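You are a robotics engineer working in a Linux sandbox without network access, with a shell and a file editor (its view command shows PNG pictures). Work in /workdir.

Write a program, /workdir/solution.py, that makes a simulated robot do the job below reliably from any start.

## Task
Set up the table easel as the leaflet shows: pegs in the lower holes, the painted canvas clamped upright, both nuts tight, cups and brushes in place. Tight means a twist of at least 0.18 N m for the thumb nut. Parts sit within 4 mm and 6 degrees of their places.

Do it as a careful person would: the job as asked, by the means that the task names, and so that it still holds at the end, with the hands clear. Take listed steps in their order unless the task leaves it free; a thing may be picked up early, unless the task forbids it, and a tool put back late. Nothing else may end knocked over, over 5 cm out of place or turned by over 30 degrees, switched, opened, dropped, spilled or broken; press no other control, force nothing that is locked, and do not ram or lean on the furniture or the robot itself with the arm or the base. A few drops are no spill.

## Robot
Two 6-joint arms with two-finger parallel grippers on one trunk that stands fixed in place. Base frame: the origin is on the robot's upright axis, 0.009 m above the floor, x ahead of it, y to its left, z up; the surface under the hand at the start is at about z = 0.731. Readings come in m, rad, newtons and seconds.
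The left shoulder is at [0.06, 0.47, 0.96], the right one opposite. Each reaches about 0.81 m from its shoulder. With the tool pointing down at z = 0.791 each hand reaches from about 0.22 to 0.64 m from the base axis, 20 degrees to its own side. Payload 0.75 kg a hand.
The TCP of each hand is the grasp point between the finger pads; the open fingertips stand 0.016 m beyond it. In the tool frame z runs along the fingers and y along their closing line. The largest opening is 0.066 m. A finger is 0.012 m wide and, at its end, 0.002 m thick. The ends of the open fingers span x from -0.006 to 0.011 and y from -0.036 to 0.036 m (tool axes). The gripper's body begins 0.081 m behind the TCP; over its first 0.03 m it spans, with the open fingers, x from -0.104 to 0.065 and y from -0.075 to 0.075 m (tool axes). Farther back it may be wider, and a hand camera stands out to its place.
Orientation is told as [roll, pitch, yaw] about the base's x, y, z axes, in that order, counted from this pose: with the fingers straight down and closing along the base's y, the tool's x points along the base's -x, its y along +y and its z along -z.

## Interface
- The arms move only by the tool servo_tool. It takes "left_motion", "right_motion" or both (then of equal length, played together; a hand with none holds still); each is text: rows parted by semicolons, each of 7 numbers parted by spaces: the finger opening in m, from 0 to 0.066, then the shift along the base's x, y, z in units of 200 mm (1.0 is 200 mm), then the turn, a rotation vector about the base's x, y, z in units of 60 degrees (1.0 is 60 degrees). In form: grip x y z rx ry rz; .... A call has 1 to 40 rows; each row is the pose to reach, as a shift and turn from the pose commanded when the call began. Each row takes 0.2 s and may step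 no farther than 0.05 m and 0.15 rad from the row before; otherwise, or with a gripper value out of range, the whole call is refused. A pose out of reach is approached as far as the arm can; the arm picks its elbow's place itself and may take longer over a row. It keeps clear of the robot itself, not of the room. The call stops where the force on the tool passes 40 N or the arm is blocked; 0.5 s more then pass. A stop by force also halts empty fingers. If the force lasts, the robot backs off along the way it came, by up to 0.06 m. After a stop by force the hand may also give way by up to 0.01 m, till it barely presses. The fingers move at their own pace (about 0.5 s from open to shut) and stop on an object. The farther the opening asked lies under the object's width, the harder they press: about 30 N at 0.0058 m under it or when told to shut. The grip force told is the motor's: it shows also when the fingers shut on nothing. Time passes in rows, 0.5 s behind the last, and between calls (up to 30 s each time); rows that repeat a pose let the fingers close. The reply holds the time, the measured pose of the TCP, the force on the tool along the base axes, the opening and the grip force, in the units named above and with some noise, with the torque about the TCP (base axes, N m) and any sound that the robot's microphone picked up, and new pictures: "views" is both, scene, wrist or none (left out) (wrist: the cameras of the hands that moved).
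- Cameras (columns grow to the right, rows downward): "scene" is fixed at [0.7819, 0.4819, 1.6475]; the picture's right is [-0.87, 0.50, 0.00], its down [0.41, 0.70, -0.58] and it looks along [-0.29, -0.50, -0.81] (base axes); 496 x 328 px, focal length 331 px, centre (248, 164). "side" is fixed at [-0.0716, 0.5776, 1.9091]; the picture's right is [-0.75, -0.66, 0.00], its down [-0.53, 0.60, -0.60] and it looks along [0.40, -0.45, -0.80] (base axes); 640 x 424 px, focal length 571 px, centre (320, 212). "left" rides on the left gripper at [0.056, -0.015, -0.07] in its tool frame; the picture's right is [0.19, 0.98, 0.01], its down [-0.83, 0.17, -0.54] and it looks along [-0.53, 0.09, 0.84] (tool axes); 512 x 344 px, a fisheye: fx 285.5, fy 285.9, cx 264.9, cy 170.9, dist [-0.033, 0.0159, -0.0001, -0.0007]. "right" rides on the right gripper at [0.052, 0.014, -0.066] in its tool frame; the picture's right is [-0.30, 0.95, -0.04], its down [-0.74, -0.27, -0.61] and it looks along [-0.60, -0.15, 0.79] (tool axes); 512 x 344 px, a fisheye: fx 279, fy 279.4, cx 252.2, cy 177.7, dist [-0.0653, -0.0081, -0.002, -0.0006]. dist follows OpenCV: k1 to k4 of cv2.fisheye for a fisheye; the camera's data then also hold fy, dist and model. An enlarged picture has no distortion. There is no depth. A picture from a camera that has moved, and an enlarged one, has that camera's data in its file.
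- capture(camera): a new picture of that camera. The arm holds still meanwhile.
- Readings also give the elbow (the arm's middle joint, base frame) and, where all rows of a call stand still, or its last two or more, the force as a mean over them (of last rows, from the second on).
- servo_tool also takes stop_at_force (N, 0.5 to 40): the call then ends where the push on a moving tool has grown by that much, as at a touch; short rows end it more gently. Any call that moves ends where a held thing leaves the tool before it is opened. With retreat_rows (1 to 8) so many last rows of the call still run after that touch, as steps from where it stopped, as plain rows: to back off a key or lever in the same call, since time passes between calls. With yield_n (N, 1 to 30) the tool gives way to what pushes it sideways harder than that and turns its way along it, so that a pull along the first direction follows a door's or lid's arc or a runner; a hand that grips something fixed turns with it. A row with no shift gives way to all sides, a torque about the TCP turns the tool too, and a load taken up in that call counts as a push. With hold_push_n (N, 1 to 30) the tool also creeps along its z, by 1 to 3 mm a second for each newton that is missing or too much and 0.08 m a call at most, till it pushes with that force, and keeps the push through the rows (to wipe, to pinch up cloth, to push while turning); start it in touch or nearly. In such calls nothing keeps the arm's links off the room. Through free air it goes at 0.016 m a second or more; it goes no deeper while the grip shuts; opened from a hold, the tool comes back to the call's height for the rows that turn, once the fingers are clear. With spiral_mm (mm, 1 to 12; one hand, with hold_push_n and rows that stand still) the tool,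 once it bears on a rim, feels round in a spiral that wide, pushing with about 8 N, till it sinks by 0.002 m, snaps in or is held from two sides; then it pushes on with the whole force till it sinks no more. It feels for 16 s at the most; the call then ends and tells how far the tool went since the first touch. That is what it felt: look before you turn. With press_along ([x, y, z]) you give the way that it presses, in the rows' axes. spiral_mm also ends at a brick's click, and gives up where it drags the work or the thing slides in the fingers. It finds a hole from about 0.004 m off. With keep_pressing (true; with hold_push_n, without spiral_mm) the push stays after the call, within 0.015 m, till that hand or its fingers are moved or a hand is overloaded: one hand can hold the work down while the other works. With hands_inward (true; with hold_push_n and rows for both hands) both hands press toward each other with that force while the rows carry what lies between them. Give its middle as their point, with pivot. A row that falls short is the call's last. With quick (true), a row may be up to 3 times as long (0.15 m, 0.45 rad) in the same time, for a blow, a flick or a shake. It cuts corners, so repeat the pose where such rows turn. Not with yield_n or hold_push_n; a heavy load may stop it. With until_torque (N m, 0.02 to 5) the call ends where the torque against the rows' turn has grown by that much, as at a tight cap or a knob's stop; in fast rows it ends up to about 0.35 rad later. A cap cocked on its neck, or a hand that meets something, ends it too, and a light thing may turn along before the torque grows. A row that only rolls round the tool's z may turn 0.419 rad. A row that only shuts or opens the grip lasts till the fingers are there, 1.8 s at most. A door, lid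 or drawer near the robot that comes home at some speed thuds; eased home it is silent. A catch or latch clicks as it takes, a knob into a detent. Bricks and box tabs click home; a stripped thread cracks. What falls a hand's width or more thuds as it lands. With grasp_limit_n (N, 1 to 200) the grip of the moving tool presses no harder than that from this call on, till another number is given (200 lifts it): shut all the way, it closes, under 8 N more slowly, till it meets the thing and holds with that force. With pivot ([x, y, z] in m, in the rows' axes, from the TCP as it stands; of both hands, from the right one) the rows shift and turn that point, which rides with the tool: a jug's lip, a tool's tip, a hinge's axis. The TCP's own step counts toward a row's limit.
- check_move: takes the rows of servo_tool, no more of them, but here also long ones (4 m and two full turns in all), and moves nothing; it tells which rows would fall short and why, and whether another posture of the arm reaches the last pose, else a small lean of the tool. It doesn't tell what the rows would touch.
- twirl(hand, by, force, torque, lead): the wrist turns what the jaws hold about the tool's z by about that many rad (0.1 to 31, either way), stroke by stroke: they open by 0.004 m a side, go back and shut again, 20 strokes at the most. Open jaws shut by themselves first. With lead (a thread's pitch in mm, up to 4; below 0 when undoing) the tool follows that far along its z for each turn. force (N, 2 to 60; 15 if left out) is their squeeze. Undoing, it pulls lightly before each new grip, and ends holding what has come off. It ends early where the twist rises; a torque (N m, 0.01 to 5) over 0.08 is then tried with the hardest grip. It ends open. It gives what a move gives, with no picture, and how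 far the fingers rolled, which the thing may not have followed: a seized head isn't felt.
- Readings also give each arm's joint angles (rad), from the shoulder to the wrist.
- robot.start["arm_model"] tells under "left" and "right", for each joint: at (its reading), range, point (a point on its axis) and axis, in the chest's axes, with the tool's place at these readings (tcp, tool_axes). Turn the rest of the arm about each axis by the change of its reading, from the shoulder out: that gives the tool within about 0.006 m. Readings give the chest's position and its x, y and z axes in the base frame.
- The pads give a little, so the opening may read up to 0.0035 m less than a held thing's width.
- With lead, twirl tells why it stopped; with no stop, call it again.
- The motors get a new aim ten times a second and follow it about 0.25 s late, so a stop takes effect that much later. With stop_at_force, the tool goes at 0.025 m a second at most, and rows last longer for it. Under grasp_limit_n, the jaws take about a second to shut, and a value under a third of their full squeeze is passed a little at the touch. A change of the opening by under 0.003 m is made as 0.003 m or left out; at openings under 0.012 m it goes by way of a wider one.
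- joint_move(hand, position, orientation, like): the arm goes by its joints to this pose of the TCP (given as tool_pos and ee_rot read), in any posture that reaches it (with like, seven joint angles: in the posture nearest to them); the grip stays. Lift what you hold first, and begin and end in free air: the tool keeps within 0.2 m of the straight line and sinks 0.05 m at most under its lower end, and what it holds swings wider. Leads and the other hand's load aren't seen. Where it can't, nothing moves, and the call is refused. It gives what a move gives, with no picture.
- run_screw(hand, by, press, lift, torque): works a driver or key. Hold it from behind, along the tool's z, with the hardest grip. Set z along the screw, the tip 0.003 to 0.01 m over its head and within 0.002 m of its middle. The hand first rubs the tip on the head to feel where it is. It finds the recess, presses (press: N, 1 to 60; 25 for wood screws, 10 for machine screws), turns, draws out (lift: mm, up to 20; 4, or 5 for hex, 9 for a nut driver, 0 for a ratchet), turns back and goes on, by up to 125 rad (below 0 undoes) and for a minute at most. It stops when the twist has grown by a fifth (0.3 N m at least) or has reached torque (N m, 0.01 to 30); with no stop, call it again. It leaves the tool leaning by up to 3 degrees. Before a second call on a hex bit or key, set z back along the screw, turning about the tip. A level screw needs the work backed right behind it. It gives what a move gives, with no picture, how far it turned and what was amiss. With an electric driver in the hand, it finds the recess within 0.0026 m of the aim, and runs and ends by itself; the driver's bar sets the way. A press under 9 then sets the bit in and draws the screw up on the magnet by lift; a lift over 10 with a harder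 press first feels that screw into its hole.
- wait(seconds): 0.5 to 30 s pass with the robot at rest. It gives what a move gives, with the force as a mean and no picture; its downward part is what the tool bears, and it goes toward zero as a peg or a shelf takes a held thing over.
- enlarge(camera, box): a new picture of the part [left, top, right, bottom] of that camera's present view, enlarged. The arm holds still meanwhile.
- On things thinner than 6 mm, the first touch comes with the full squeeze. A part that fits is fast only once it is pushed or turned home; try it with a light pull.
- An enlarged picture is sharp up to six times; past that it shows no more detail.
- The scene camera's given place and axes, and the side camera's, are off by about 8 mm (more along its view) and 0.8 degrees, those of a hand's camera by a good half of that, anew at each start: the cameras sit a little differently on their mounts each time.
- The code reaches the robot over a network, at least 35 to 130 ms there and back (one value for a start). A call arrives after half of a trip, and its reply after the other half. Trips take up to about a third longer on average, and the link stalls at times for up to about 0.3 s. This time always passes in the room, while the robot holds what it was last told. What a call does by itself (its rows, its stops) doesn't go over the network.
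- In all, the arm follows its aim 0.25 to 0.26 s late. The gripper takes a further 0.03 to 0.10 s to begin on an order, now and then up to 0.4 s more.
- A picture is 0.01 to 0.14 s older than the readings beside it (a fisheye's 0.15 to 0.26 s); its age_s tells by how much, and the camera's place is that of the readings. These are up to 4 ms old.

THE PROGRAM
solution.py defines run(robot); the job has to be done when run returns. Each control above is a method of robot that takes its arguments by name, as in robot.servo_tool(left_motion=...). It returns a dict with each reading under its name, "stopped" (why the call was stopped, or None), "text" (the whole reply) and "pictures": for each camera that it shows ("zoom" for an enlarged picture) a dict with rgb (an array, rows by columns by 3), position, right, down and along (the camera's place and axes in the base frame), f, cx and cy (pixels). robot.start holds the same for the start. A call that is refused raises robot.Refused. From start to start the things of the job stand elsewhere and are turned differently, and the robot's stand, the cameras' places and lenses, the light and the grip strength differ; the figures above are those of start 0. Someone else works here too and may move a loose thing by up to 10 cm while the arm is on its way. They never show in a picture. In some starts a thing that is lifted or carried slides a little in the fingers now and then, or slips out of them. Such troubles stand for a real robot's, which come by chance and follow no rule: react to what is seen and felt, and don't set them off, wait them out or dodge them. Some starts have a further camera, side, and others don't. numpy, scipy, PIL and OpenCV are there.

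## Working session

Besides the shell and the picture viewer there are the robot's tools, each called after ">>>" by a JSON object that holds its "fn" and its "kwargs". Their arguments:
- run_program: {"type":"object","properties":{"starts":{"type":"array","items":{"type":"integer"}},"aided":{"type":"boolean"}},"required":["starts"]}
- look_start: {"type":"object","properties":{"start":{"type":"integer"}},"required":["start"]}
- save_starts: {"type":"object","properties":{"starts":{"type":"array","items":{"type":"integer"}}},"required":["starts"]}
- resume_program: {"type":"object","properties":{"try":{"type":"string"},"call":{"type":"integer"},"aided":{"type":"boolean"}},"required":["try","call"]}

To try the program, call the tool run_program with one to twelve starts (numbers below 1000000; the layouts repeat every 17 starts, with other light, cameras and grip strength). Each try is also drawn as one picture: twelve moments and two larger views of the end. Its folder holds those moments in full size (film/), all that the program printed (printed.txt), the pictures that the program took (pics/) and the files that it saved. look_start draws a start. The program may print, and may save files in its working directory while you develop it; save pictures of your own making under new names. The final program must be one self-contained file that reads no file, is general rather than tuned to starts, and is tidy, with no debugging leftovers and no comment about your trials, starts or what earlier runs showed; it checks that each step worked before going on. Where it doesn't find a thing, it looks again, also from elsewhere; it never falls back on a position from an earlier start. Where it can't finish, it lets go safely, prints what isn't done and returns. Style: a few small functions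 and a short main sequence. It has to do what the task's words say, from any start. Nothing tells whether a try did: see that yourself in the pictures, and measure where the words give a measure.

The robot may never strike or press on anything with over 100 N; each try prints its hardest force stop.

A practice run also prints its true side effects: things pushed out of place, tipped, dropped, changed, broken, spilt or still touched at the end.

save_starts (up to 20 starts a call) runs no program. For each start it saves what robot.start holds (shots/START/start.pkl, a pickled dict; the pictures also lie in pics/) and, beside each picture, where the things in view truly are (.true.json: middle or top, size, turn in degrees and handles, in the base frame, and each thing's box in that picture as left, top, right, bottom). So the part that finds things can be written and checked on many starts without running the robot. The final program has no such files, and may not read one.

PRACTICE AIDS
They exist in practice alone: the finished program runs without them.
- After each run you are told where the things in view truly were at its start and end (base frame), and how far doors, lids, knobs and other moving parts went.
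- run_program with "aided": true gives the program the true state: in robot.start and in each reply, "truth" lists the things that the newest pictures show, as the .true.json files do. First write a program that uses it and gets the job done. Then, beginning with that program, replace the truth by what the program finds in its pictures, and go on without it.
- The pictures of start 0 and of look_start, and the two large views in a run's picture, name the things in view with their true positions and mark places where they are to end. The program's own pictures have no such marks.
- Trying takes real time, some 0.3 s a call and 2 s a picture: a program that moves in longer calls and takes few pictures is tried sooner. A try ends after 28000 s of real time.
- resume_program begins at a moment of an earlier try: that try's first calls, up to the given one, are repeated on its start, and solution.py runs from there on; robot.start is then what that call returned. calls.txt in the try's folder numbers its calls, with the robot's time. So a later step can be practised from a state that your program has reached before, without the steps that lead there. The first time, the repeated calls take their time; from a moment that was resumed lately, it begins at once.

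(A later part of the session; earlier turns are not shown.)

```bash
cd /workdir && cat src/f_bench.py src/g_search.py
```

```text
# ---------------------------------------------------------------- the bench

class Trouble(Exception):
    """A step did not work out."""


TABLE_GUESS = 0.742
OVERVIEWS = [((0.36, 0.10, 0.42), (0.40, 0.0)), ((0.30, 0.08, 0.40), (0.33, -0.03)), ((0.38, 0.16, 0.40), (0.46, 0.03))]


def slab(low, high, at=np.eye(4)):
    return Thing("furniture", Shape().solid(np.divide(low, MM), np.divide(high, MM)), at)


def surroundings(mat):
    """What stands round the mat: the table, the wall, a cloth and the leaflet."""
    return [slab((-0.21, -0.7, -0.3), (0.7, 0.9, -0.006), mat), slab((-0.8, -1, -0.3), (0.7, -0.65, 1), mat),
            slab((0.16, -0.7, -0.1), (0.45, -0.42, 0.1), mat),
            slab((0, -0.2, -0.1), (0.2, 0.27, 0.31), mat @ hinge(1, 25 * DEG, (0.185, 0, -0.006)))]


class Seat(Thing):
    """Where a part goes on the base. It comes down its own z by depth (mm); mark is what it has to meet."""

    def __init__(self, name, base, at, depth, mark=BASE, play=2.5, leans=(0,), aside=0, forces=(0, 10)):
        super().__init__(name, SHAPES[name], at)
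        self.holder, self.depth, self.mark, self.play, self.leans = base, depth * MM, mark, play * MM, np.array(leans) * DEG
        self.mark_name, self.forces = "base" if mark is BASE else "upright", forces
        self.seat, self.hover = self, np.array([0, -aside, depth + 14]) * MM
        self.risk = 4 if name == "peg" and not depth else 2     # of setting a part down here on its way

    def bears(self, part):
        """Whether the part lies in this seat."""
        limits = np.array([3 if part.name == "canvas" else 4.5, 4.5, 3.5]) * MM
        there = inverse(self.pose) @ part.pose
        return (abs(there[:3, 3]) < limits).all() and there[2, 2] > np.cos(6 * DEG)


def mm(x, y, z, axes=None):
    return pose(np.array([x, y, z]) * MM, axes)


def leaflet_steps(base):
    feet = [socket @ mm(0, 0, SOCKET_FLOOR) for socket in SOCKETS]
    middle = feet[0] @ mm(60, 0, 0)
    posts = [Shape().join(SHAPES["upright"], foot) for foot in feet]
    both = Shape().join(posts[0], np.eye(4)).join(posts[1], np.eye(4))
    peg = mm(0, 9, PEG_HOLES[0], turn(X * 90 * DEG))
    return [*(Seat("upright", base, foot, 33.7, play=1.4, forces=(0, 10, 22)) for foot in feet),
            Seat("cross rail", base, middle @ mm(0, 0, 35.4), STUD_TIP - 35.4, both),
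            *(Seat("peg", base, foot @ peg, 16, post, play=1.4, forces=(0,)) for foot, post in zip(feet, posts)),
            Seat("ledge", base, middle @ mm(0, -10, 65.5), STUD_TIP - 65.5, both),
            Seat("canvas", base, middle @ mm(0, -14, 78.5), 7, both, leans=(2, 6, 10), aside=10, forces=(0,)),
            Seat("clamp", base, middle @ mm(0, -6.5, 172.5), STUD_TIP - 172.5, both),
            Seat("head rail", base, middle @ mm(0, 0, SHOULDER), STUD_TIP - SHOULDER, both),
            *(Seat("nut", base, foot @ mm(0, 0, STUD_TIP - 4), 4, post, play=1.4, forces=(0,)) for foot, post in zip(feet, posts)),
            *(Seat("cup", base, mm(*place, PLATE - CUP_DEPTH), CUP_DEPTH, play=1.4) for place in CUP_PLACES),
            *(Seat(name, base, mm(*place, PLATE - BRUSH_DEPTH), BRUSH_DEPTH, play=1.4) for name, place in BRUSH_PLACES.items())]


class Bench:
    """Both arms and what is known of the things before them."""

    def __init__(self, robot):
        reply = dict(robot.start)
        self.arms = [Arm(robot, name, reply) for name in ("left", "right")]
        self.floor = TABLE_GUESS
        self.unexplored = [slab((0.2, -1, 0), (1, 1, self.floor + 0.15)), slab((0.5, -1, 0), (1, 1, self.floor + 0.26)),
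                           slab((0.15, -1, 0), (1, -0.56, 2))]
        self.furniture = [slab((-0.3, -0.7, 0), (0.175, 0.7, 0.838)), slab((-0.3, -0.7, 0), (0.13, 0.7, 1))]
        self.base, self.mat = Thing("base", BASE, np.eye(4)), None
        self.things, self.sightings, self.last_seen = [], [], {}
        self.chance = np.random.default_rng(0)

    def other(self, arm):
        return self.arms[arm is self.arms[0]]

    def arm_for(self, thing):
        """The arm on a thing's side, with the other one out of its way."""
        arm = self.arms[int(thing.pose[1, 3] < 0)]
        self.park(self.other(arm))
        return arm

    def loads(self, arm):
        return [thing for thing in self.things if thing.holder is arm]

    def lose(self, part):
        self.last_seen[part.name] = part.pose[:3, 3]
        self.things.remove(part)

    def hand(self, arm):
        """Spheres that fill the hand and what it holds."""
        loads = [placed(shape_beads(thing.shape), thing.local) for thing in self.loads(arm)]
        return np.vstack([hand_beads(arm, arm.opening)] + loads)

    def body(self, arm):
        return arm_beads(arm, arm.joints, hand_beads(arm, arm.reading("width")))

    def obstacles(self, arm):
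        things = [thing for thing in self.things if thing.holder is not arm]
        return Obstacles(things + self.furniture + self.unexplored, self.body(self.other(arm)))

    def round_about(self, part):
        return Obstacles([thing for thing in self.things if thing is not part] + self.furniture)

    def free_spots(self, part):
        """Places on the mat away from everything but the part, the roomiest first."""
        spots = carry(self.mat.pose, np.mgrid[-150:151:15, -375:376:15, 0:1].reshape(3, -1).T * MM)
        room = Obstacles([thing for thing in self.things if thing is not part]).gap(np.insert(spots + Z * 0.03, 3, 0, 1)[:, None])
        level = cdist(spots, carry(self.mat.pose, MAT.rows[MAT.rows[:, 2] > 0.01, :3])).min(1) > 0.03
        return spots[[k for k in np.argsort(-room) if level[k] and room[k] > 0.035]]

    def stands(self, part):
        """Places where a small part can be set down to be taken anew."""
        if part.name not in SMALL:
            return []
        holes = [Seat("peg", self.base, mm(*place, PLATE - BRUSH_DEPTH), BRUSH_DEPTH) for place in BRUSH_PLACES.values() if part.name == "peg"]
        plate = [Seat(part.name, self.base, mm(x, y, PLATE), 0) for x in (0, -78, 90) for y in (-56, 56)]
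        spots = self.free_spots(part)
        mat = [Seat(part.name, None, pose(spot), 0) for y in (0, -0.15, 0.15) for spot in spots[abs(spots[:, 1] - y) < 0.08][:1]]
        return holes + plate + mat

    def go(self, arm, joints):
        path = route(arm, joints, self.obstacles(arm), self.hand(arm), self.chance)
        if path is None or not arm.travel(path):
            raise Trouble(f"the {arm.name} arm found no free way")

    def park(self, arm):
        joints = arm.solve(pose((0.27, 0.04 + 0.48 * arm.side, self.floor + 0.34), TOOL_DOWN))
        if abs(joints - arm.joints).max() > 0.3:
            self.go(arm, joints)

    def overview(self, arm):
        """Wide pictures of the middle of the table, from high up."""
        self.park(self.other(arm))
        views = []
        for eye, target in OVERVIEWS:
            mirror, up = np.array([1, arm.side, 1]), Z * self.floor
            self.go(arm, arm.solve(sighting_pose(arm, eye * mirror + up, np.r_[target, 0] * mirror + up)))
            views.append(arm.picture())
        return views

    def zoom(self, arm, points):
        arm.lens.pose = arm.pose @ arm.mount
        view = arm.picture(box_around(arm.lens, points))
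        for sphere in self.body(self.other(arm)):
            radius = 1.2 * view.focus[0] * sphere[3] / norm(sphere[:3] - view.pose[:3, 3])
            cv2.circle(view.free, np.clip(view.pixels(sphere[:3]), -9999, 9999).astype(int).tolist(), int(radius), 0, -1)
        if self.mat:
            self.balance(view)
        return view

    def balance(self, view):
        """Take the mat's colour, as this camera shows it, as the view's measure for colours."""
        places = carry(self.mat.pose, np.mgrid[-160:161:8, -390:391:8, 0:1].reshape(3, -1).T * MM)
        pixels = view.pixels(places[Obstacles(self.things).gap(np.insert(places, 3, 0, 1)[:, None]) > 0.015])
        pixels = pixels[view.shows(pixels)]
        if len(pixels) > 300:
            view.arm.casts.append(np.median(chroma(sample(view.blurred(1), pixels)), 0))
        view.cast = np.median(view.arm.casts or [view.cast], 0)

    def look(self, arm, points, subjects=(), earlier=(), steep=0.4):
        """An enlarged picture of some points, from a place with a free sight that differs from the earlier views'."""
        target, count = points.mean(0), 6000
        outward = unit(self.chance.normal(size=(count, 3)) + 2 * steep * Z)
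        far = 0.13 + 0.26 * self.chance.uniform(size=count) ** 2
        eyes = target + outward * (far[:, None] + 0.4 * norm(np.ptp(points, axis=0)))
        joints = arm.solve(sighting_pose(arm, eyes, target, self.chance.uniform(-np.pi, np.pi, count)))
        cost = norm((joints - arm.joints) * (1, 1, 1, 0.4, 0.5, 0.3)) + 25 * np.maximum(far - 0.2, 0)
        cost += 8 * np.maximum(steep - outward[:, 2], 0) / (1.4 - steep)
        for view in earlier:
            cost += 4 * (outward @ unit(view.pose[:3, 3] - target)) ** 4
        near = np.flatnonzero(leeway(joints) > 0.08)
        near = near[cost[near].argsort()]
        near = near[self.obstacles(arm).gap(arm_beads(arm, joints[near], self.hand(arm))) > 0.025][:120]
        if not len(near):
            raise Trouble(f"the {arm.name} camera has no place to look from")
        rays = points[:, None] + np.geomspace(0.06, 1, 16)[:, None] * (eyes[near, None, None] - points[:, None])
        covers = Obstacles([thing for thing in self.things if thing not in subjects] + self.furniture, self.body(self.other(arm)))
        hidden = (covers.gap(np.insert(rays, 3, 0, -1)) < 2 * MM).mean(1)
        self.go(arm, joints[near[(cost[near] + 6 * hidden).argmin()]])
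        return self.zoom(arm, points)

    def look_twice(self, arm, points, subjects):
        first = self.look(arm, points, subjects)
        return [first, self.look(arm, points, subjects, [first])]

    def refit(self, thing, views, spread, about=None, reach=5 * MM, tries=1, slides=()):
        """Fit a thing anew in some views, with the other things as what may hide it.

        Further guesses come from the slides (poses in its own frame) and, while the fit is poor, from chance."""
        covers = [(other.shape, other.pose) for other in self.things
                  if other is not thing and norm(other.pose[:3, 3] - thing.pose[:3, 3]) < 0.3] + [(MAT, shifted(self.mat.pose, -Z * 2 * MM))]
        about = thing.pose if about is None else about
        fit_from = functools.partial(Fit, views, thing.shape, spread=spread, frame=about, covers=covers, reach=reach, slack=1)

        def worth(fit):
            return fit.merit - 0.01 * norm(twist_to(np.eye(4), inverse(about) @ fit.pose @ inverse(thing.pose) @ about) / spread)

        best = max((fit_from(thing.pose @ slide) for slide in [np.eye(4), *slides]), key=worth)
        for attempt in range(1, tries):
            if best.support > 0.76:
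                break
            start, share = (thing.pose, 1) if attempt % 2 else (best.pose, 0.5)
            step = self.chance.normal(size=6) * spread * 1.5 * (self.chance.uniform(size=6) < share)
            guess = about @ nudged(np.eye(4), step) @ inverse(about) @ start
            best = max(best, fit_from(fit_from(guess, reach=2 * reach).pose), key=worth)
        return best

    def register(self, views, seat, part):
        """Shift the views' cameras so that each sees the seat's mark just where the model has it."""
        covers = [(thing.shape, thing.pose) for thing in self.things if thing is part or thing.name != seat.mark_name]
        for view in views:
            fit = Fit([view], seat.mark, self.base.pose, [0.002, 0.002, 0.0005] + [1e-4] * 3, view.pose, covers, 4 * MM)
            if fit.support > 0.4:
                view.pose = shifted(view.pose, self.base.pose[:3, 3] - fit.pose[:3, 3])
            trust = fit.knowledge[:3, :3] * (fit.support > 0.4) + np.eye(3) / (1.5 * MM) ** 2
            view.doubt = np.linalg.inv(trust) + np.eye(3) * (np.interp(fit.support, (0.4, 0.75), (1.2, 0.3)) * MM) ** 2

    def find_base(self, arm):
        """Make sure where the base stands now."""
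        for attempt in range(3):
            view = self.look(arm, self.base.corners(0.02 + 0.04 * attempt) * (1, 1, 0) + Z * (self.floor + 0.03), [self.base])
            fit = self.refit(self.base, [view], ON_TABLE)
            if fit.support < 0.6:
                found = search_base(view, self.base.pose[:3, 3], 0.13, yaw_of(self.base.pose) + np.arange(-30, 31, 2) * DEG)
                self.base.pose = flat_pose(*found.pose[:2, 3], self.base.pose[2, 3], yaw_of(found.pose))
                fit = self.refit(self.base, [view], ON_TABLE)
            if fit.support > 0.6:
                self.base.pose = fit.pose
                return
        raise Trouble("the base is not to be seen")

    def sight_base(self, view, span):
        """Fit the base in a view and keep the result for the calibration."""
        fit = search_base(view, self.base.pose[:3, 3], span, yaw_of(self.base.pose) + np.arange(-6, 7, 2) * DEG)
        if fit.support > 0.62 and fit.count > 330:
            self.sightings.append((view, inverse(view.pose) @ fit.pose, fit.knowledge))

    def calibrate(self):
        self.base.pose = calibrate(self.arms, self.sightings, self.base.pose)
        self.floor = self.base.pose[2, 3] - FEET * MM
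        for view, _, _ in self.sightings:
            view.pose = view.arm.camera_for(view.told_joints)

    def varied_postures(self, arm, count):
        """Postures that differ as much as they can and all show the base."""
        chance, target = np.random.default_rng(1), carry(self.base.pose, (0, 0, 0.03))
        tools = [sighting_pose(arm, target + unit(chance.normal(size=3) * 0.8 + Z) * chance.uniform(0.28, 0.33),
                               target + self.base.pose[:3, 0] * chance.uniform(-0.04, 0.04), chance.uniform(-np.pi, np.pi))
                 for _ in range(1500)]
        joints = arm.solve([tool for tool in tools if tool[2, 2] < -0.3])
        joints = joints[leeway(joints) > 0.1]
        joints = joints[self.obstacles(arm).gap(arm_beads(arm, joints, self.hand(arm))) > 0.04]
        chosen, weights = [arm.joints], (2, 2, 2, 1, 1.5, 0.5)
        for _ in range(count):
            chosen.append(joints[cdist(joints * weights, np.array(chosen) * weights).min(1).argmax()])
        return sorted(chosen[1:], key=lambda q: q[5])

    def survey(self):
        """Find the base, and calibrate the arms by looking at it from many sides."""
        views = self.overview(self.arms[0]) + self.overview(self.arms[1])
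        fit = max((search_base(view, np.array([0.45, 0, self.floor]), 0.25, np.arange(0, 360, 3) * DEG)
                   for view in views[::2]), key=lambda fit: fit.support ** 2 * min(fit.count, 600))
        self.base.pose = fit.pose
        for view in views:
            self.sight_base(view, 0.06)
        self.calibrate()
        corners = np.array([(x, y, 0.02) for x in (-0.15, 0.15) for y in (-0.08, 0.08)])
        for arm in self.arms[::-1]:
            self.park(self.other(arm))
            for joints in self.varied_postures(arm, 5):
                self.go(arm, joints)
                self.sight_base(self.zoom(arm, carry(self.base.pose, corners)), 0.03)
                self.calibrate()
        self.furnish([view for view, _, _ in self.sightings])

    def furnish(self, views):
        fit = search_mat(views, self.floor)
        if fit.support < 0.4:
            raise Trouble("the project board is not to be seen")
        self.mat, self.things = Thing("mat", MAT, fit.pose), [self.base]
        self.furniture = [self.mat] + self.furniture + surroundings(fit.pose)
        self.unexplored = [slab((-0.2, -0.6, 0), (0.4, 0.5, 0.125), fit.pose), slab((0.02, -0.2, 0), (0.4, 0.25, 0.24), fit.pose)]
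        for view in views * 2:
            self.balance(view)

    def scan(self, places):
        """Overlapping pictures of the table round some places, from above."""
        views = []
        for place in sorted(places, key=lambda place: -place[1]):
            square = slab((-0.11, -0.11, 0), (0.11, 0.11, 0), pose((*place, self.floor + 0.02)))
            views.append(self.look(self.arm_for(square), square.corners(0), self.things + self.furniture, views[-1:], steep=0.93))
        return views


# ---------------------------------------------------------------- finding the parts

SURE, LIKELY = 0.72, 0.58        # scores of a fit
TABLE_SPAN = (0.3, 0.56)
LOOSE = [0.005] * 3 + [0.05, 0.05, 0.15]


def colouring(views, shape, at):
    """From 0 to 1: whether the views show a shape's colour where it would be."""
    if shape.tint is None:
        return 1
    seen = []
    for view in views:
        pixels = view.pixels(carry(at, shape.spots))
        seen += list(likeness(chroma(sample(view.blurred(1), pixels[view.shows(pixels)])) - view.cast, shape.tint))
    return min(1.7 * sum(seen) / (len(seen) + 1), 1)


def lies(name):
    """The ways a part can rest on a level top, the usual one first."""
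    rolls = {"upright": (0, 90), "canvas": (0, 90), "ledge": (0, 90, 180, 270), "clamp": (0, 90, 180, 270),
             "peg": (0, 105, 180), "nut": (0, 90, 180), "cup": (0, 90, 180)}.get(name, (0, 90))
    poses = [pose(axes=turn(X * roll * DEG)) for roll in rolls] + [hinge(1, np.pi / 2)] * (name == "upright")
    return [shifted(at, -Z * carry(at, SHAPES[name].rows[:, :3])[:, 2].min() * (at[2, 2] < 1)) for at in poses]


def best_views(views, thing, count=4):
    points = carry(thing.pose, thing.shape.rows[::5, :3])
    detail = [view.shows(view.pixels(points)).mean() * view.focus[0] / norm(points[0] - view.pose[:3, 3]) for view in views]
    return [views[k] for k in np.argsort(detail)[-count:]]


def judge(bench, thing, views, tries):
    """Fit a thing to the views, and tell how well they bear it out."""
    tilt = 0.15 if thing.name in ("nut", "cup") else 0.04 if thing.name in RAILS or thing.pose[2, 2] < 0.9 else 0.015
    about = pose(carry(thing.pose, thing.shape.spots.mean(0)) if thing.shape.tint else thing.pose[:3, 3])
    fit = bench.refit(thing, views, [0.004, 0.004, 0.002, tilt, tilt, 0.03 if thing.name in RAILS + ("canvas",) else 0.15], about, tries=tries)
    thing.pose = fit.pose
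    return fit.support * fit.count / (fit.count + 10) * (0.7 + 0.3 * colouring(views, thing.shape, fit.pose))


def likeliest(bench, grid, name, any_way=False):
    """The best match for a part among the free places of a grid: its score and the part."""
    found = []
    for floor in (bench.floor, bench.floor + (FEET + PLATE) * MM)[:1 + any_way]:
        places = np.insert(grid.places, [2, 2], [floor + 0.011, 0], 2)[..., None, :]
        free = Obstacles(bench.things + bench.furniture[1:]).gap(places) > 4 * MM
        free &= Obstacles([bench.base] + bench.furniture).gap(places - (0, 0, 0.02, 0)) < 2 * MM
        for lie in lies(name)[:None if any_way else 1] * int(free.any()):
            lying = Shape().join(SHAPES[name], lie)
            period = 360 / len(spins(name)) if abs(lie[2, 2]) > 0.9 else 360
            scores, yaws = grid.match(lying, floor, np.arange(0, period, min(15, 0.3 / norm(lying.rows[:, :2]).max())) * DEG)
            for cell in grid.peaks(scores * free, 3 - any_way, 0.02):
                for spin in {"ledge": (0, 180), "clamp": (0, 180), "upright": (0, 45, 90, 135)}.get(name, (0,)):
                    thing = Thing(name, SHAPES[name], flat_pose(*grid.places[cell], floor, yaws[cell] + spin * DEG) @ lie)
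                    found.append((judge(bench, thing, best_views(grid.views, thing), 1) + 0.3 * scores[cell], thing))
    thing = max(found, key=lambda entry: entry[0])[1]
    return judge(bench, thing, best_views(grid.views, thing), 16), thing


def turn_face_forward(canvas, views):
    """The painted face is the one that is not plain."""
    vote = 0
    for view in views:
        facing_side = unit(carry(inverse(canvas.pose), view.pose[:3, 3]))[1]
        face = np.mgrid[-66:67:4, 6:7, 20:93:4].reshape(3, -1).T * (1, np.sign(facing_side), 1) * MM
        pixels = view.pixels(carry(canvas.pose, face))
        colours = chroma(sample(view.blurred(1), pixels[view.shows(pixels)]))
        if len(colours) and abs(facing_side) > 0.2:
            vote += facing_side * len(colours) * np.sign(np.median(norm(colours - np.median(colours, 0))) - 0.07)
    if vote > 0:
        canvas.pose = canvas.pose @ hinge(2, np.pi)


def search(bench, names, views, middle, span, any_way=False):
    """Add the named parts to the bench where the views show them; look closer where in doubt. Tells the rest."""
    grid, missing = Grid(views, middle[:2] - span, middle[:2] + span, 2 * MM), []
    for name in names:
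        score, thing = likeliest(bench, grid, name, any_way)
        bench.things.append(thing)
        if 0.25 < score < SURE:
            score = judge(bench, thing, bench.look_twice(bench.arm_for(thing), thing.corners(0.015), [thing]), 16)
        if score < LIKELY:
            missing.append(bench.things.pop().name)
        elif name == "canvas":
            turn_face_forward(thing, views)
    return missing


def scan_table(bench):
    places = [carry(bench.mat.pose, (x, y, 0))[:2] for y in np.linspace(-0.42, 0.36, 6) for x in (-0.14, 0, 0.14)]
    return bench.scan(places)


def peer_behind(bench):
    """Pictures of the table behind the canvas, which hides it from the front."""
    views = []
    for canvas in [thing for thing in bench.things if thing.name == "canvas" and not thing.holder]:
        for x in (-0.05, 0.05):
            patch = slab((-0.04, -0.04, 0), (0.04, 0.04, 0.02), shifted(canvas.pose @ pose(X * x), X * 0.05))
            views += bench.look_twice(bench.arm_for(patch), patch.corners(0), [])
    return views


def take_stock(bench, names):
    """Find the loose parts, the large ones first. Those that stay hidden are looked for again when they are needed."""
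    names = sorted(names, key=lambda name: -sum(half.prod() for _, half in SHAPES[name].boxes))
    views = [view for view, _, _ in bench.sightings]
    for more_views in (scan_table, peer_behind, scan_table):
        if names:
            views += more_views(bench)
            names = search(bench, names, views, bench.mat.pose[:3, 3], TABLE_SPAN)
    bench.unexplored = []


def found_at_seat(bench, seat):
    """A part that has slipped from the fingers over its seat may have fallen in, or stuck on the way."""
    part = Thing(seat.name, seat.shape, seat.pose)
    points = np.vstack([part.corners(0.012), part.corners(0.012) + seat.pose[:3, 2] * seat.depth])
    slides = [pose(Z * height) for height in np.arange(0.006, seat.depth + 0.01, 0.006)]
    fit = bench.refit(part, bench.look_twice(bench.arm_for(part), points, []), LOOSE, tries=16, slides=slides)
    if fit.support > LIKELY:
        part.holder, part.seat, part.pose = bench.base, seat, fit.pose
        bench.things.append(part)
    return fit.support > LIKELY


def found_in(bench, name, views, middle, span):
    return any(not search(bench, [name], views, middle, span, any_way) for any_way in (False, True))


def look_for(bench, seat):
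    """Search for a seat's part round the place where it was seen last, then all over the table."""
    middle = bench.last_seen.pop(seat.name, None)
    if middle is not None:
        if norm(middle[:2] - seat.pose[:2, 3]) < 0.08 and found_at_seat(bench, seat):
            return
        if found_in(bench, seat.name, bench.scan(middle[:2] + search_pattern(0.08, 7)), middle, 0.24):
            return
    if not found_in(bench, seat.name, scan_table(bench) + peer_behind(bench), bench.mat.pose[:3, 3], TABLE_SPAN):
        raise Trouble(f"the {seat.name} is not to be found")


def locate(bench, part):
    """Make sure where a loose part lies."""
    for _ in range(2):
        known = part.pose
        if judge(bench, part, bench.look_twice(bench.arm_for(part), part.corners(0.012), [part]), 16) > LIKELY:
            return
        part.pose = known
    bench.lose(part)
    raise Trouble(f"the {part.name} has gone")
```

```bash
cd /workdir && cat src/h_skills.py src/i_nuts.py src/j_main.py
```

```text
# ---------------------------------------------------------------- handling

IN_HAND = [0.003, 0.001, 0.003, 0.003, 0.15, 0.003]
SHIFT_ONLY = [0.002] * 3 + [0.002] * 3
GRIP_FORCE = {"cup": 15, "canvas": 25}
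SLIDES = [mm(*step) for size in (6, -6, 13, -13) for step in ((0, 0, size), (size, 0, 0))]
PROBES = {"upright": 2, "canvas": 2, "peg": 4}      # tries at a seat before looking anew: these parts may swivel in the fingers
EMPTY = 3 * MM                  # shut fingers that are nearer than this hold nothing


def round_point(centre, radius):
    return centre + np.vstack([np.eye(3), -np.eye(3)]) * radius


def update(bench, part, views, spread, **options):
    fit = bench.refit(part, views, spread, **options)
    if fit.support < 0.5:
        raise Trouble(f"the {part.name} is not where it should be")
    part.pose = fit.pose


def update_hold(bench, part, views):
    """See how a part sits in the fingers, in which it may have slid."""
    arm = part.holder
    check_hold(arm, part)
    update(bench, part, views + [arm.picture()], IN_HAND, about=arm.pose @ pose(PAD), tries=24, slides=SLIDES)


def holds(arm, width):
    return width - 0.005 < arm.reading("width") < width + 0.01


def take(bench, arm, part, grip, at):
    """Close the fingers on a part. at is the pose that it has in this grip."""
    turned = inverse(part.pose) @ at
    arm.opening = grip.opening
    if part.holder not in bench.arms:
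        bench.park(bench.other(arm))
    bench.go(arm, arm.solve(at @ grip.tool @ STAND_OFF))
    update(bench, part, [bench.zoom(arm, part.corners(0.012))], SHIFT_ONLY)
    shift = carry(inverse(at @ grip.tool) @ part.pose @ turned @ grip.tool, PAD) - PAD
    goal = at @ grip.tool @ pose(np.clip(shift / MM, (-1.5, -3, -1), (1.5, 3, 1)) * MM)
    arm.slide(shifted(goal @ pose(-Z * 0.004), Z * MM))
    arm.settle(goal, goal[:3, 2], PAD, 0.8 * MM, tries=4)
    arm.grip(0, grasp_limit_n=GRIP_FORCE.get(part.name, 200))
    if not holds(arm, grip.width):
        let_go(arm, grip.opening)
        raise Trouble(f"the fingers missed the {part.name}")
    giver, way_out = part.holder, part.way_out()
    part.holder, part.local, part.seat = arm, inverse(grip.tool), None
    if giver in bench.arms:
        let_go(giver)
        bench.park(giver)
    else:
        arm.slide(shifted(goal, way_out))
    check_hold(arm, part)


def let_go(arm, opening=None):
    arm.relax()
    arm.grip(opening or min(float(arm.reading("width")) + RELEASE + 1 * MM, WIDE_OPEN))
    arm.slide(arm.pose @ STAND_OFF)


def check_hold(arm, part):
    if arm.reading("width") < EMPTY:
        raise Trouble(f"the {part.name} has slipped from the fingers")


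def line_up(bench, arm, part, seat, at):
    """Bring the part before its seat, and let the other hand's camera measure the one against the other."""
    other = bench.other(arm)
    at = inverse(bench.base.pose) @ at
    bench.find_base(other)
    at = bench.base.pose @ at
    bench.park(other)
    bench.go(arm, arm.solve(shifted(at, seat.pose[:3, :3] @ seat.hover) @ inverse(part.local)))
    mouth = seat.pose @ pose(Z * (seat.depth + 0.008))
    points = np.vstack([round_point(carry(mouth, (x, 0, 0)), 0.028) for x in ((-0.06, 0.06) if part.name in RAILS + ("canvas",) else (0,))])
    views = bench.look_twice(other, points, [part] + [thing for thing in bench.things if thing.name == seat.mark_name])
    update_hold(bench, part, views)
    views.append(bench.zoom(arm, points))
    bench.register(views, seat, part)
    update(bench, part, views, SHIFT_ONLY, reach=3 * MM)
    bench.park(other)
    return at


class Descent:
    """A held part's way into its seat. Places are told in the seat's axes, from where the part is to end."""

    def __init__(self, arm, part, seat, at):
        self.arm, self.part, self.seat, self.at = arm, part, seat, at
        self.axes = seat.pose[:3, :3]

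    @property
    def place(self):
        return (self.part.pose[:3, 3] - self.at[:3, 3]) @ self.axes

    @property
    def entered(self):
        return self.seat.depth - self.place[2]

    def tool(self, aside, height):
        return shifted(self.at, self.axes @ np.r_[aside, height]) @ inverse(self.part.local)

    def move(self, aside, height, force=0, step=0.004):
        self.arm.bear(-self.axes[:, 2] * force, self.part.pose[:3, 3])
        self.arm.slide(self.tool(aside, height), step)
        check_hold(self.arm, self.part)
        return self.place[2]

    def poise(self, aside, height):
        """Tells whether the part got there unhindered."""
        self.move(aside, height + 4 * MM)
        self.arm.settle(self.tool(aside, height), -self.axes[:, 2], self.part.local[:3, 3], 0.45 * self.seat.play)
        return self.place[2] < height + 3 * MM

    def sink(self, aside, force=0):
        """Go down in stages for as long as the part follows. Tells whether it got to the bottom."""
        while self.place[2] > -1 * MM:
            before = self.place[2]
            stage = 0.016 if 0.02 < before < self.seat.depth - 0.03 else 0.007
            height = np.clip(before - stage, -4 * MM, self.seat.depth - 4 * MM)
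            if before - self.move(aside, height, force) < 2 * MM or self.entered < 1.5 * MM:
                break
        return self.place[2] < min(3 * MM, 1.5 * MM + self.seat.depth / 4) or not self.seat.depth

    def run(self):
        """Where the part catches, lift it a little and try to one side."""
        height = self.seat.depth
        for aside in search_pattern(self.seat.play, PROBES.get(self.part.name, 7), 137 * self.part.failures):
            if not self.poise(aside, height + 3 * MM) and self.seat.depth:
                break
            for force in self.seat.forces:
                if self.sink(aside, force):
                    return
                if self.entered < 5 * MM:
                    break
            height = self.place[2] if self.entered > 5 * MM else self.seat.depth
        self.move(self.place[:2], self.seat.depth + 5 * MM, step=0.01)
        self.move(self.seat.hover[:2], self.seat.hover[2])
        raise Trouble(f"the {self.part.name} sticks")


def search_pattern(step, count, start=0):
    """Places in a plane: the middle, then round it."""
    angles = (start + np.array([0, 120, 240, 180, 300, 60][:count - 1])) * DEG
    return np.vstack([(0, 0), step * np.c_[np.cos(angles), np.sin(angles)]])


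def set_down(bench, arm, part, seat, at):
    if seat.depth:
        at = line_up(bench, arm, part, seat, at)
    else:
        bench.go(arm, arm.solve(shifted(at, seat.hover) @ inverse(part.local)))
    Descent(arm, part, seat, at).run()
    part.holder, part.local, part.seat = seat.holder, seat.local, seat
    let_go(arm)


def misplacement(bench, arm, part, seat):
    """How far the part is seen to lie from its seat, in the seat's axes."""
    for enough in (0.66, 0.58, 0.5):
        views = bench.look_twice(arm, part.corners(0.018), [part])
        bench.register(views, seat, part)
        fit = bench.refit(part, views, LOOSE, tries=16, slides=SLIDES)
        if fit.support > enough:
            part.pose = fit.pose
            return carry(inverse(seat.pose), fit.pose[:3, 3])
        bench.find_base(arm)
    bench.lose(part)
    raise Trouble(f"the {part.name} has not stayed in its place")


def confirm(bench, arm, part, seat):
    """See that the part is in its seat. If it seems not to be, the base may have shifted."""
    for last in (False, True):
        misplacement(bench, arm, part, seat)
        if seat.bears(part):
            part.local, part.fitted = seat.local, True
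            return
        seen = part.pose
        bench.find_base(arm)
        part.pose = seen if last else seat.pose
    raise Trouble(f"the {part.name} does not sit right")


def lay_down(bench, arm, part):
    """Put a held part on a free spot of the mat, standing as usual if the hand can do that."""
    obstacles, above = bench.round_about(part), pose(Z * 0.04)
    turns = hinge(2, np.arange(24) * 15 * DEG)
    choices = np.vstack([pose(spot) @ turns @ lie for lie in lies(part.name) for spot in bench.free_spots(part)[::4]])
    choices = choices[obstacles.gap(placed(shape_beads(part.shape), pose(Z * 0.016) @ choices)) > 8 * MM]
    tools = choices @ inverse(part.local)
    costs = strain(arm, np.stack([above @ tools, tools, tools @ STAND_OFF], 1), obstacles, arm.reading("width") + ROOM)
    if not (costs < 1.2).any():
        raise Trouble(f"there is no room to lay the {part.name} down")
    tool = tools[np.argmax(costs < 1.2)]
    bench.go(arm, arm.solve(above @ tool))
    arm.slide(shifted(tool, Z * 8 * MM))
    arm.slide(shifted(tool, -Z * MM), 0.003)
    part.pass_to(None)
    let_go(arm)


def make_room(bench, part):
    """Move aside the loose thing that stands most in the way of a hand that reaches for the part."""
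    def gap(thing):
        return Obstacles([thing]).gap(np.r_[part.pose[:3, 3] + Z * 0.08, 0][None])

    loose = [thing for thing in bench.things if not thing.holder and thing not in (part, bench.base) and gap(thing) < 0.09]
    for thing in sorted(loose, key=gap):
        for arm in bench.arms:
            grips = usable_grips(arm, thing.name)
            costs, poses = pick_costs(arm, grips, thing, bench.round_about(thing))
            best = np.argmin(costs + [grip.cost for grip in grips])
            if np.isfinite(costs[best]):
                turned = inverse(thing.pose) @ poses[best]
                locate(bench, thing)
                take(bench, arm, thing, grips[best], thing.pose @ turned)
                return lay_down(bench, arm, thing)
    raise Trouble(f"no hand can get the {part.name} to its place")


def recover(bench):
    """After a mishap, take note of what the hands have lost."""
    for arm in bench.arms:
        if arm.reading("width") < EMPTY:
            for part in bench.loads(arm):
                bench.lose(part)
            arm.opening = WIDE_OPEN / 2


def fetch(bench, part, seat):
    """Take the part, and pass it on or set it down and take it anew, till a hand holds it fit for its seat."""
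    for _ in range(9):
        if part.holder not in bench.arms:
            locate(bench, part)
        plan = Plan(bench, part, seat)
        arm, grip = plan.holds[plan.first]
        goal, at = plan.moves.get(plan.first, (None, None))
        if np.isinf(plan.cost) and part.holder in bench.arms:
            lay_down(bench, part.holder, part)
        elif np.isinf(plan.cost):
            make_room(bench, part)
        elif part.holder is not arm:
            take(bench, arm, part, grip, plan.picks[plan.first])
        elif goal is seat:
            return arm, at
        elif isinstance(goal, Seat):
            set_down(bench, arm, part, goal, at)
        else:
            taker, grip = plan.holds[goal]
            bench.park(taker)
            bench.go(arm, arm.solve(at @ inverse(part.local)))
            update_hold(bench, part, bench.look_twice(taker, part.corners(0.012), [part]))
            take(bench, taker, part, grip, part.pose)
    raise Trouble(f"the {part.name} won't sit right in the hand")


# ---------------------------------------------------------------- turning the nuts

THREAD = 5.5 * MM               # a nut's way from where it is set on to the head rail
SEATED, TIGHT, TOO_TIGHT = 0.12, 0.27, 0.5      # growth of the twist in a stroke; the grip itself may add 0.09


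def best_stroke(bench, nut, home):
    """The arm, and the tool's poses in the nut's frame, for a long clockwise stroke at a small slant."""
    obstacles, options = bench.round_about(nut), []
    for arm in bench.arms:
        for grip in usable_grips(arm, "nut"):
            tools = hinge(2, -np.arange(48) * 15 * DEG) @ shifted(grip.tool, grip.tool[:3, 2] * (5, 5, 0) * MM)
            costs = strain(arm, home @ np.stack([tools, np.roll(tools, -1, 0)], 1)[:24], obstacles, grip.opening)
            for first, count in np.ndindex(24, 12):
                worst = np.roll(costs, -first)[:count].max(initial=0)
                options.append((10 * grip.cost + worst + 12 / (count + 0.1), arm, tools[first:first + count + 1]))
    _, arm, tools = min(options, key=lambda option: option[0])
    if len(tools) < 4:
        raise Trouble("no hand can turn the nut")
    return arm, tools


class Winder:
    """A hand that turns a nut stroke by stroke, swinging round the nut's axis."""

    def __init__(self, bench, nut, home):
        self.arm, tools = best_stroke(bench, nut, home)
        self.tool, self.span = tools[0], 15 * (len(tools) - 1)
        self.angle, self.home = self.span / 2, home
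        self.arm.opening = 0.038
        bench.park(bench.other(self.arm))
        bench.go(self.arm, self.arm.solve(self.tool_at(self.angle, 0.03)))
        update(bench, nut, [bench.zoom(self.arm, nut.corners(0.012))], LOOSE, tries=20)
        self.home = home @ pose(carry(inverse(home), nut.pose[:3, 3]) * (1, 1, 0))
        self.arm.slide(self.tool_at(self.angle, 4 * MM))
        self.arm.settle(self.tool_at(self.angle), -home[:3, 2], PAD, 0.8 * MM, tries=4)

    def tool_at(self, angle, height=0):
        return self.home @ hinge(2, -angle * DEG, Z * height) @ self.tool

    def swing(self, angle, pace, **options):
        """Tells whether the hand got to the angle."""
        angles = np.linspace(self.angle, angle, int(abs(angle - self.angle) / pace) + 2)[1:]
        before, ended = self.arm.joints, self.arm.follow(self.arm.solve(self.tool_at(angles)), 0.033, 40, **options)
        self.angle = angle - twist_to(self.tool_at(angle), self.arm.pose)[3:] @ self.home[:3, 2] / DEG
        if ended and self.arm.opening:
            self.arm.learn(before)
        return ended

    def stroke(self, twist, length=36, pace=2):
        """Grip, turn by length in steps of pace (degrees) and open. Tells whether the twist grew by that much."""
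        self.swing((self.span - length) / 2, 7)
        self.arm.grip(0, grasp_limit_n=200)
        gripped = holds(self.arm, 0.026)
        resisted = gripped and not self.swing((self.span + length) / 2, pace, until_torque=twist)
        self.arm.grip(0.038)
        if not gripped:
            raise Trouble("the fingers missed the nut")
        return resisted

    def wind(self):
        """Run the nut down, then turn on till the fingers slip. Tells whether it is tight."""
        if not any(self.stroke(SEATED, self.span, 6) and self.stroke(SEATED) for _ in range(3600 // self.span)):
            return False
        for _ in range(2):
            self.stroke(TOO_TIGHT)
        return any(self.stroke(TIGHT) for _ in range(3))

    def leave(self):
        self.arm.slide(self.tool_at(self.angle, 0.03))


def tighten(bench, nut, seat):
    for _ in range(4):
        winder = Winder(bench, nut, seat.pose @ pose(-Z * THREAD))
        try:
            tight = winder.wind()
        finally:
            winder.leave()
        bench.find_base(winder.arm)
        nut.pose = winder.home if tight else nut.pose
        if abs(misplacement(bench, winder.arm, nut, seat)[2] + THREAD) < 2.5 * MM and tight:
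            return
    raise Trouble("the nut is not tight")


# ---------------------------------------------------------------- the job

def loose_part(bench, seat):
    """A part for the seat: the one in hand, else the nearest. If none is known, it is searched for."""
    if all(thing.fitted for thing in bench.things if thing.name == seat.name):
        look_for(bench, seat)
    return min((thing for thing in bench.things if thing.name == seat.name and not thing.fitted),
               key=lambda part: part.failures - 9 * bool(part.holder) + norm(part.pose[:3, 3] - seat.pose[:3, 3]))


def install(bench, seat, tries=10):
    """Get a part into its seat and see that it is there."""
    for left in range(tries)[::-1]:
        part = loose_part(bench, seat)
        try:
            if part.holder is bench.base and seat.bears(part):
                arm = bench.arm_for(part)
            else:
                arm, at = fetch(bench, part, seat)
                set_down(bench, arm, part, seat, at)
            confirm(bench, arm, part, seat)
            return part
        except Trouble:
            part.failures += 1
            if not left:
                raise
            recover(bench)


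def withdraw(bench):
    """Lay down what the hands still hold, and take them out of the way."""
    for arm in bench.arms:
        with contextlib.suppress(Trouble, arm.robot.Refused):
            for part in bench.loads(arm):
                lay_down(bench, arm, part)
            bench.park(arm)


def run(robot):
    bench = Bench(robot)
    steps = leaflet_steps(bench.base)
    try:
        bench.survey()
        take_stock(bench, [seat.name for seat in steps])
        while steps:
            part = install(bench, steps[0])
            if part.name == "nut":
                tighten(bench, part, steps[0])
            steps.pop(0)
    except (Trouble, robot.Refused) as trouble:
        print(f"Stopped: {trouble}. Not done: {', '.join(seat.name for seat in steps)}.")
    withdraw(bench)
```

```bash
cd /workdir && ls runs/ runs/045_start1 | head -60; sed -n 1,140p runs/045_start1/log.txt | cut -c1-220
```

```text
runs/:
002_start0
003_start0
004_start0
005_start14
006_start14
007_start14
008_start0
009_start0
010_start0
010_start17
010_start3
011_start0
011_start17
011_start3
011_start8
012_start0
013_start0
013_start8
014_start0
015_start0
016_start0
017_start0
018_start0
019_start0
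020_start10
020_start12
020_start15
020_start2
020_start6
020_start7
021_start0
022_start0
023_start0
024_start0
025_start0
026_start0
027_start0
028_start0
029_start0
030_start0
031_start0
032_start0
033_start0
035_start24
035_start32
036_start17
036_start20
036_start21
036_start24
036_start25
036_start27
036_start28
036_start29
036_start31
036_start32
037_start0
038_start0
039_start0
040_start0
SURVEY 16 [0.22 0.23 0.54 0.12 0.21 0.08] [56 t122 cpu46]
  likeliest canvas (False,) 0.83 [ 637. -382.  745.] -91 tilt 1
  likeliest ledge (False,) 0.91 [453. 180. 743.] 76 tilt 0
  likeliest clamp (False,) 0.94 [574. 176. 743.] 92 tilt 1
  likeliest cross rail (False,) 0.95 [379. 180. 743.] 89 tilt 1
  likeliest upright (False,) 0.71 [635.  -7. 743.] 84 tilt 1
    0 search upright moved [ 0.4  0.1 -0.2 -0.1 -0.1  4.6] sup 0.89 711 0.74
  likeliest upright (False,) 0.82 [ 633. -147.  744.] 88 tilt 1
  likeliest cup (False,) 0.71 [ 407. -548.  742.] -11 tilt 1
    0 search cup moved [ 0.1 -0.2 -0.4 -0.9 -0.4 -1.3] sup 0.88 141 0.92
  likeliest cup (False,) 0.72 [ 449. -283.  746.] 10 tilt 1
    0 search cup moved [-0.   0.3 -0.3 -1.9  0.4  0.2] sup 0.93 152 0.97
  likeliest head rail (False,) 0.87 [647. 184. 742.] 103 tilt 1
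  likeliest blue brush (False,) 0.74 [ 541. -422.  746.] 2 tilt 0
  likeliest green brush (False,) 0.87 [ 538. -314.  746.] 2 tilt 0
  likeliest yellow brush (False,) 0.89 [ 514. -385.  746.] -2 tilt 0
  likeliest nut (False,) 0.85 [ 341. -486.  747.] 9 tilt 0
  likeliest nut (False,) 0.83 [ 398. -392.  746.] 11 tilt 1
  likeliest peg (False,) 0.87 [350. -98. 745.] 3 tilt 1
  likeliest peg (False,) 0.82 [ 497. -351.  746.] 2 tilt 0
STATE s0 call 134 time 276.5
STEP 0 upright [134 t276 cpu82]
    0 locate upright moved [ 0.6  0.1  0.1  0.1 -0.1  0.7] sup 0.83 711 0.7
  plan [140 t291 cpu85] upright 5.61 right pad [  0.  -8. 158.] z [ 0.   -0.95 -0.31] y [1. 0. 0.] seat
    0 take upright moved [ 0.   0.4 -0.7 -0.  -0.  -0. ] sup 0.91 292 0.78
  plan [149 t308 cpu85] upright 0.23 right pad [  0.  -8. 158.] z [ 0.   -0.95 -0.31] y [1. 0. 0.] seat
    0 find_base base moved [ 0.1  0.6 -0.   0.   0.   0.1] sup 0.85 787 0.92
CALL 155 servo_tool ['stops so far: 1', 'stopped in row 6 (right hand): the arm was blocked; the commanded pose is now the measured one']
  TROUBLE [155 t318 cpu85] ('the right arm found no free way',) ['<module>', 'run', 'install', 'set_down', 'line_up', 'go']
  plan [155 t318 cpu85] upright 0.23 right pad [  0.  -8. 158.] z [ 0.   -0.95 -0.31] y [1. 0. 0.] seat
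    1 find_base base moved [-1.  1. -0. -0. -0. -0.] sup 0.22 767 0.21
    1 find_base base moved [ 0.5  0.2  0.  -0.   0.   0.2] sup 0.85 463 0.93
CALL 161 servo_tool ['stops so far: 2', 'stopped in row 4 (right hand): the arm was blocked; the commanded pose is now the measured one']
  TROUBLE [161 t330 cpu87] ('the right arm found no free way',) ['<module>', 'run', 'install', 'set_down', 'line_up', 'go']
    2 locate upright moved [-0.8 -0.8  0.4  0.1 -0.1  5.2] sup 0.18 630 0.26
    3 locate upright moved [ 2.9 -1.4  0.7  0.4 -0.1 -2. ] sup 0.12 670 0.17
  TROUBLE [174 t352 cpu91] ('the upright has gone',) ['_run_code', '<module>', 'run', 'install', 'fetch', 'locate']
  likeliest upright (False,) 0.31 [ 596. -272.  740.] -12 tilt 0
    4 search upright moved [2.9 7.7 4.6 2.8 0.2 4.9] sup 0.12 1028 0.21
  likeliest upright (True,) 0.4 [ 707. -278.  779.] -30 tilt 91
    5 search upright moved [-9.3 -2.   1.1 -2.3 -4.6 -0.2] sup 0.23 783 0.38
  likeliest upright (False,) 0.47 [ 643. -499.  745.] 81 tilt 1
    6 search upright moved [-3.3  1.4  2.7 -1.7 -0.1  5.2] sup 0.24 716 0.34
  likeliest upright (True,) 0.82 [662. -38. 750.] 9 tilt 90
    6 locate upright moved [-0.1 -0.5  0.1 -0.2  0.2 -0.2] sup 0.81 741 0.57
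  plan [291 t577 cpu153] upright inf left pad [ 0. -0. 78.] z [ 0. -0.  1.] y [1. 0. 0.] 448
  TROUBLE [291 t577 cpu153] ('no hand can get the upright to its place',) ['_run_code', '<module>', 'run', 'install', 'fetch', 'make_room']
    6 locate upright moved [ 0.2 -0.   0.1  0.5 -0.1  0.3] sup 0.76 711 0.62
  plan [297 t587 cpu156] upright inf left pad [ 0. -0. 78.] z [ 0. -0.  1.] y [1. 0. 0.] 462
  TROUBLE [297 t587 cpu156] ('no hand can get the upright to its place',) ['_run_code', '<module>', 'run', 'install', 'fetch', 'make_room']
    6 locate upright moved [ 0.1 -0.2 -0.4 -0.3 -0.1 -0.2] sup 0.83 649 0.61
  plan [303 t601 cpu160] upright inf left pad [ 0. -0. 78.] z [ 0. -0.  1.] y [1. 0. 0.] 406
  TROUBLE [303 t601 cpu160] ('no hand can get the upright to its place',) ['_run_code', '<module>', 'run', 'install', 'fetch', 'make_room']
    6 locate upright moved [-0.5  0.1 -0.3 -0.   0.3  0.1] sup 0.89 575 0.64
  plan [309 t613 cpu163] upright inf left pad [ 0. -0. 78.] z [ 0. -0.  1.] y [1. 0. 0.] 421
  TROUBLE [309 t613 cpu163] ('no hand can get the upright to its place',) ['_run_code', '<module>', 'run', 'install', 'fetch', 'make_room']
    6 locate upright moved [-0.3 -0.6  1.1  0.2 -0.2  0.1] sup 0.86 827 0.71
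  plan [315 t626 cpu167] upright inf left pad [ 0. -0. 78.] z [ 0. -0.  1.] y [1. 0. 0.] 406
  TROUBLE [315 t626 cpu167] ('no hand can get the upright to its place',) ['_run_code', '<module>', 'run', 'install', 'fetch', 'make_room']
    6 locate upright moved [-0.3  1.   1.6  0.2 -0.2  0.1] sup 0.93 710 0.78
  plan [321 t638 cpu170] upright inf left pad [ 0. -0. 78.] z [ 0. -0.  1.] y [1. 0. 0.] 422
  TROUBLE [321 t638 cpu170] ('no hand can get the upright to its place',) ['_run_code', '<module>', 'run', 'install', 'fetch', 'make_room']
    6 locate upright moved [-2.1 -0.8  2.7 -0.4  0.6  0. ] sup 0.79 738 0.72
  plan [327 t652 cpu174] upright inf left pad [ 0. -0. 78.] z [ 0. -0.  1.] y [1. 0. 0.] 408
  TROUBLE [327 t652 cpu174] ('no hand can get the upright to its place',) ['_run_code', '<module>', 'run', 'install', 'fetch', 'make_room']
STATE end call 327 time 651.8
```

```bash
cd /workdir && ls runs/045_start1 | grep -v '^v[0-9]' | tr '\n' ' '; ls runs/045_start1/film; sed -n 140,163p runs/045_start1/calls.txt | cut -c1-700; ls runs/045_start1/pics | sed -n 50,90p | tr '\n' ' '; df -h . | tail -1
```

```text
calls.txt film film.png fit001.pkl fit002.pkl fit003.pkl fit004.pkl fit005.pkl fit006.pkl log.txt pics printed.txt solution.py state_end.pkl state_s0.pkl 00_0s.png
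01_23s.png
02_77s.png
03_99s.png
04_122s.png
05_158s.png
06_201s.png
07_275s.png
08_341s.png
09_434s.png
10_542s.png
11_661s.png
140 290.9 s enlarge
141 298.7 s servo_tool
142 301.1 s servo_tool
143 302.1 s wait
144 302.2 s enlarge
145 303.5 s servo_tool
146 304.3 s servo_tool
147 305.1 s joint_move
148 306.3 s servo_tool
149 307.7 s servo_tool
150 311.2 s servo_tool
151 312.2 s wait
152 312.3 s enlarge
153 315.8 s servo_tool
154 316.6 s joint_move
155 318.3 s servo_tool
156 322.1 s servo_tool
157 323.2 s wait
158 323.2 s enlarge
159 327.7 s servo_tool
160 328.5 s joint_move
161 329.9 s servo_tool
162 330.8 s joint_move
163 334.4 s servo_tool
090_zoom.png 093_zoom.json 093_zoom.png 099_zoom.json 099_zoom.png 103_zoom.json 103_zoom.png 106_zoom.json 106_zoom.png 110_zoom.json 110_zoom.png 114_zoom.json 114_zoom.png 118_zoom.json 118_zoom.png 122_zoom.json 122_zoom.png 127_zoom.json 127_zoom.png 130_zoom.json 130_zoom.png 134_zoom.json 134_zoom.png 137_zoom.json 137_zoom.png 140_zoom.json 140_zoom.png 144_zoom.json 144_zoom.png 147_zoom.json 147_zoom.png 152_zoom.json 152_zoom.png 155_zoom.json 155_zoom.png 158_zoom.json 158_zoom.png 162_zoom.json 162_zoom.png 165_zoom.json 165_zoom.png /dev/vda        252G  5.5G   76G   7% /
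```

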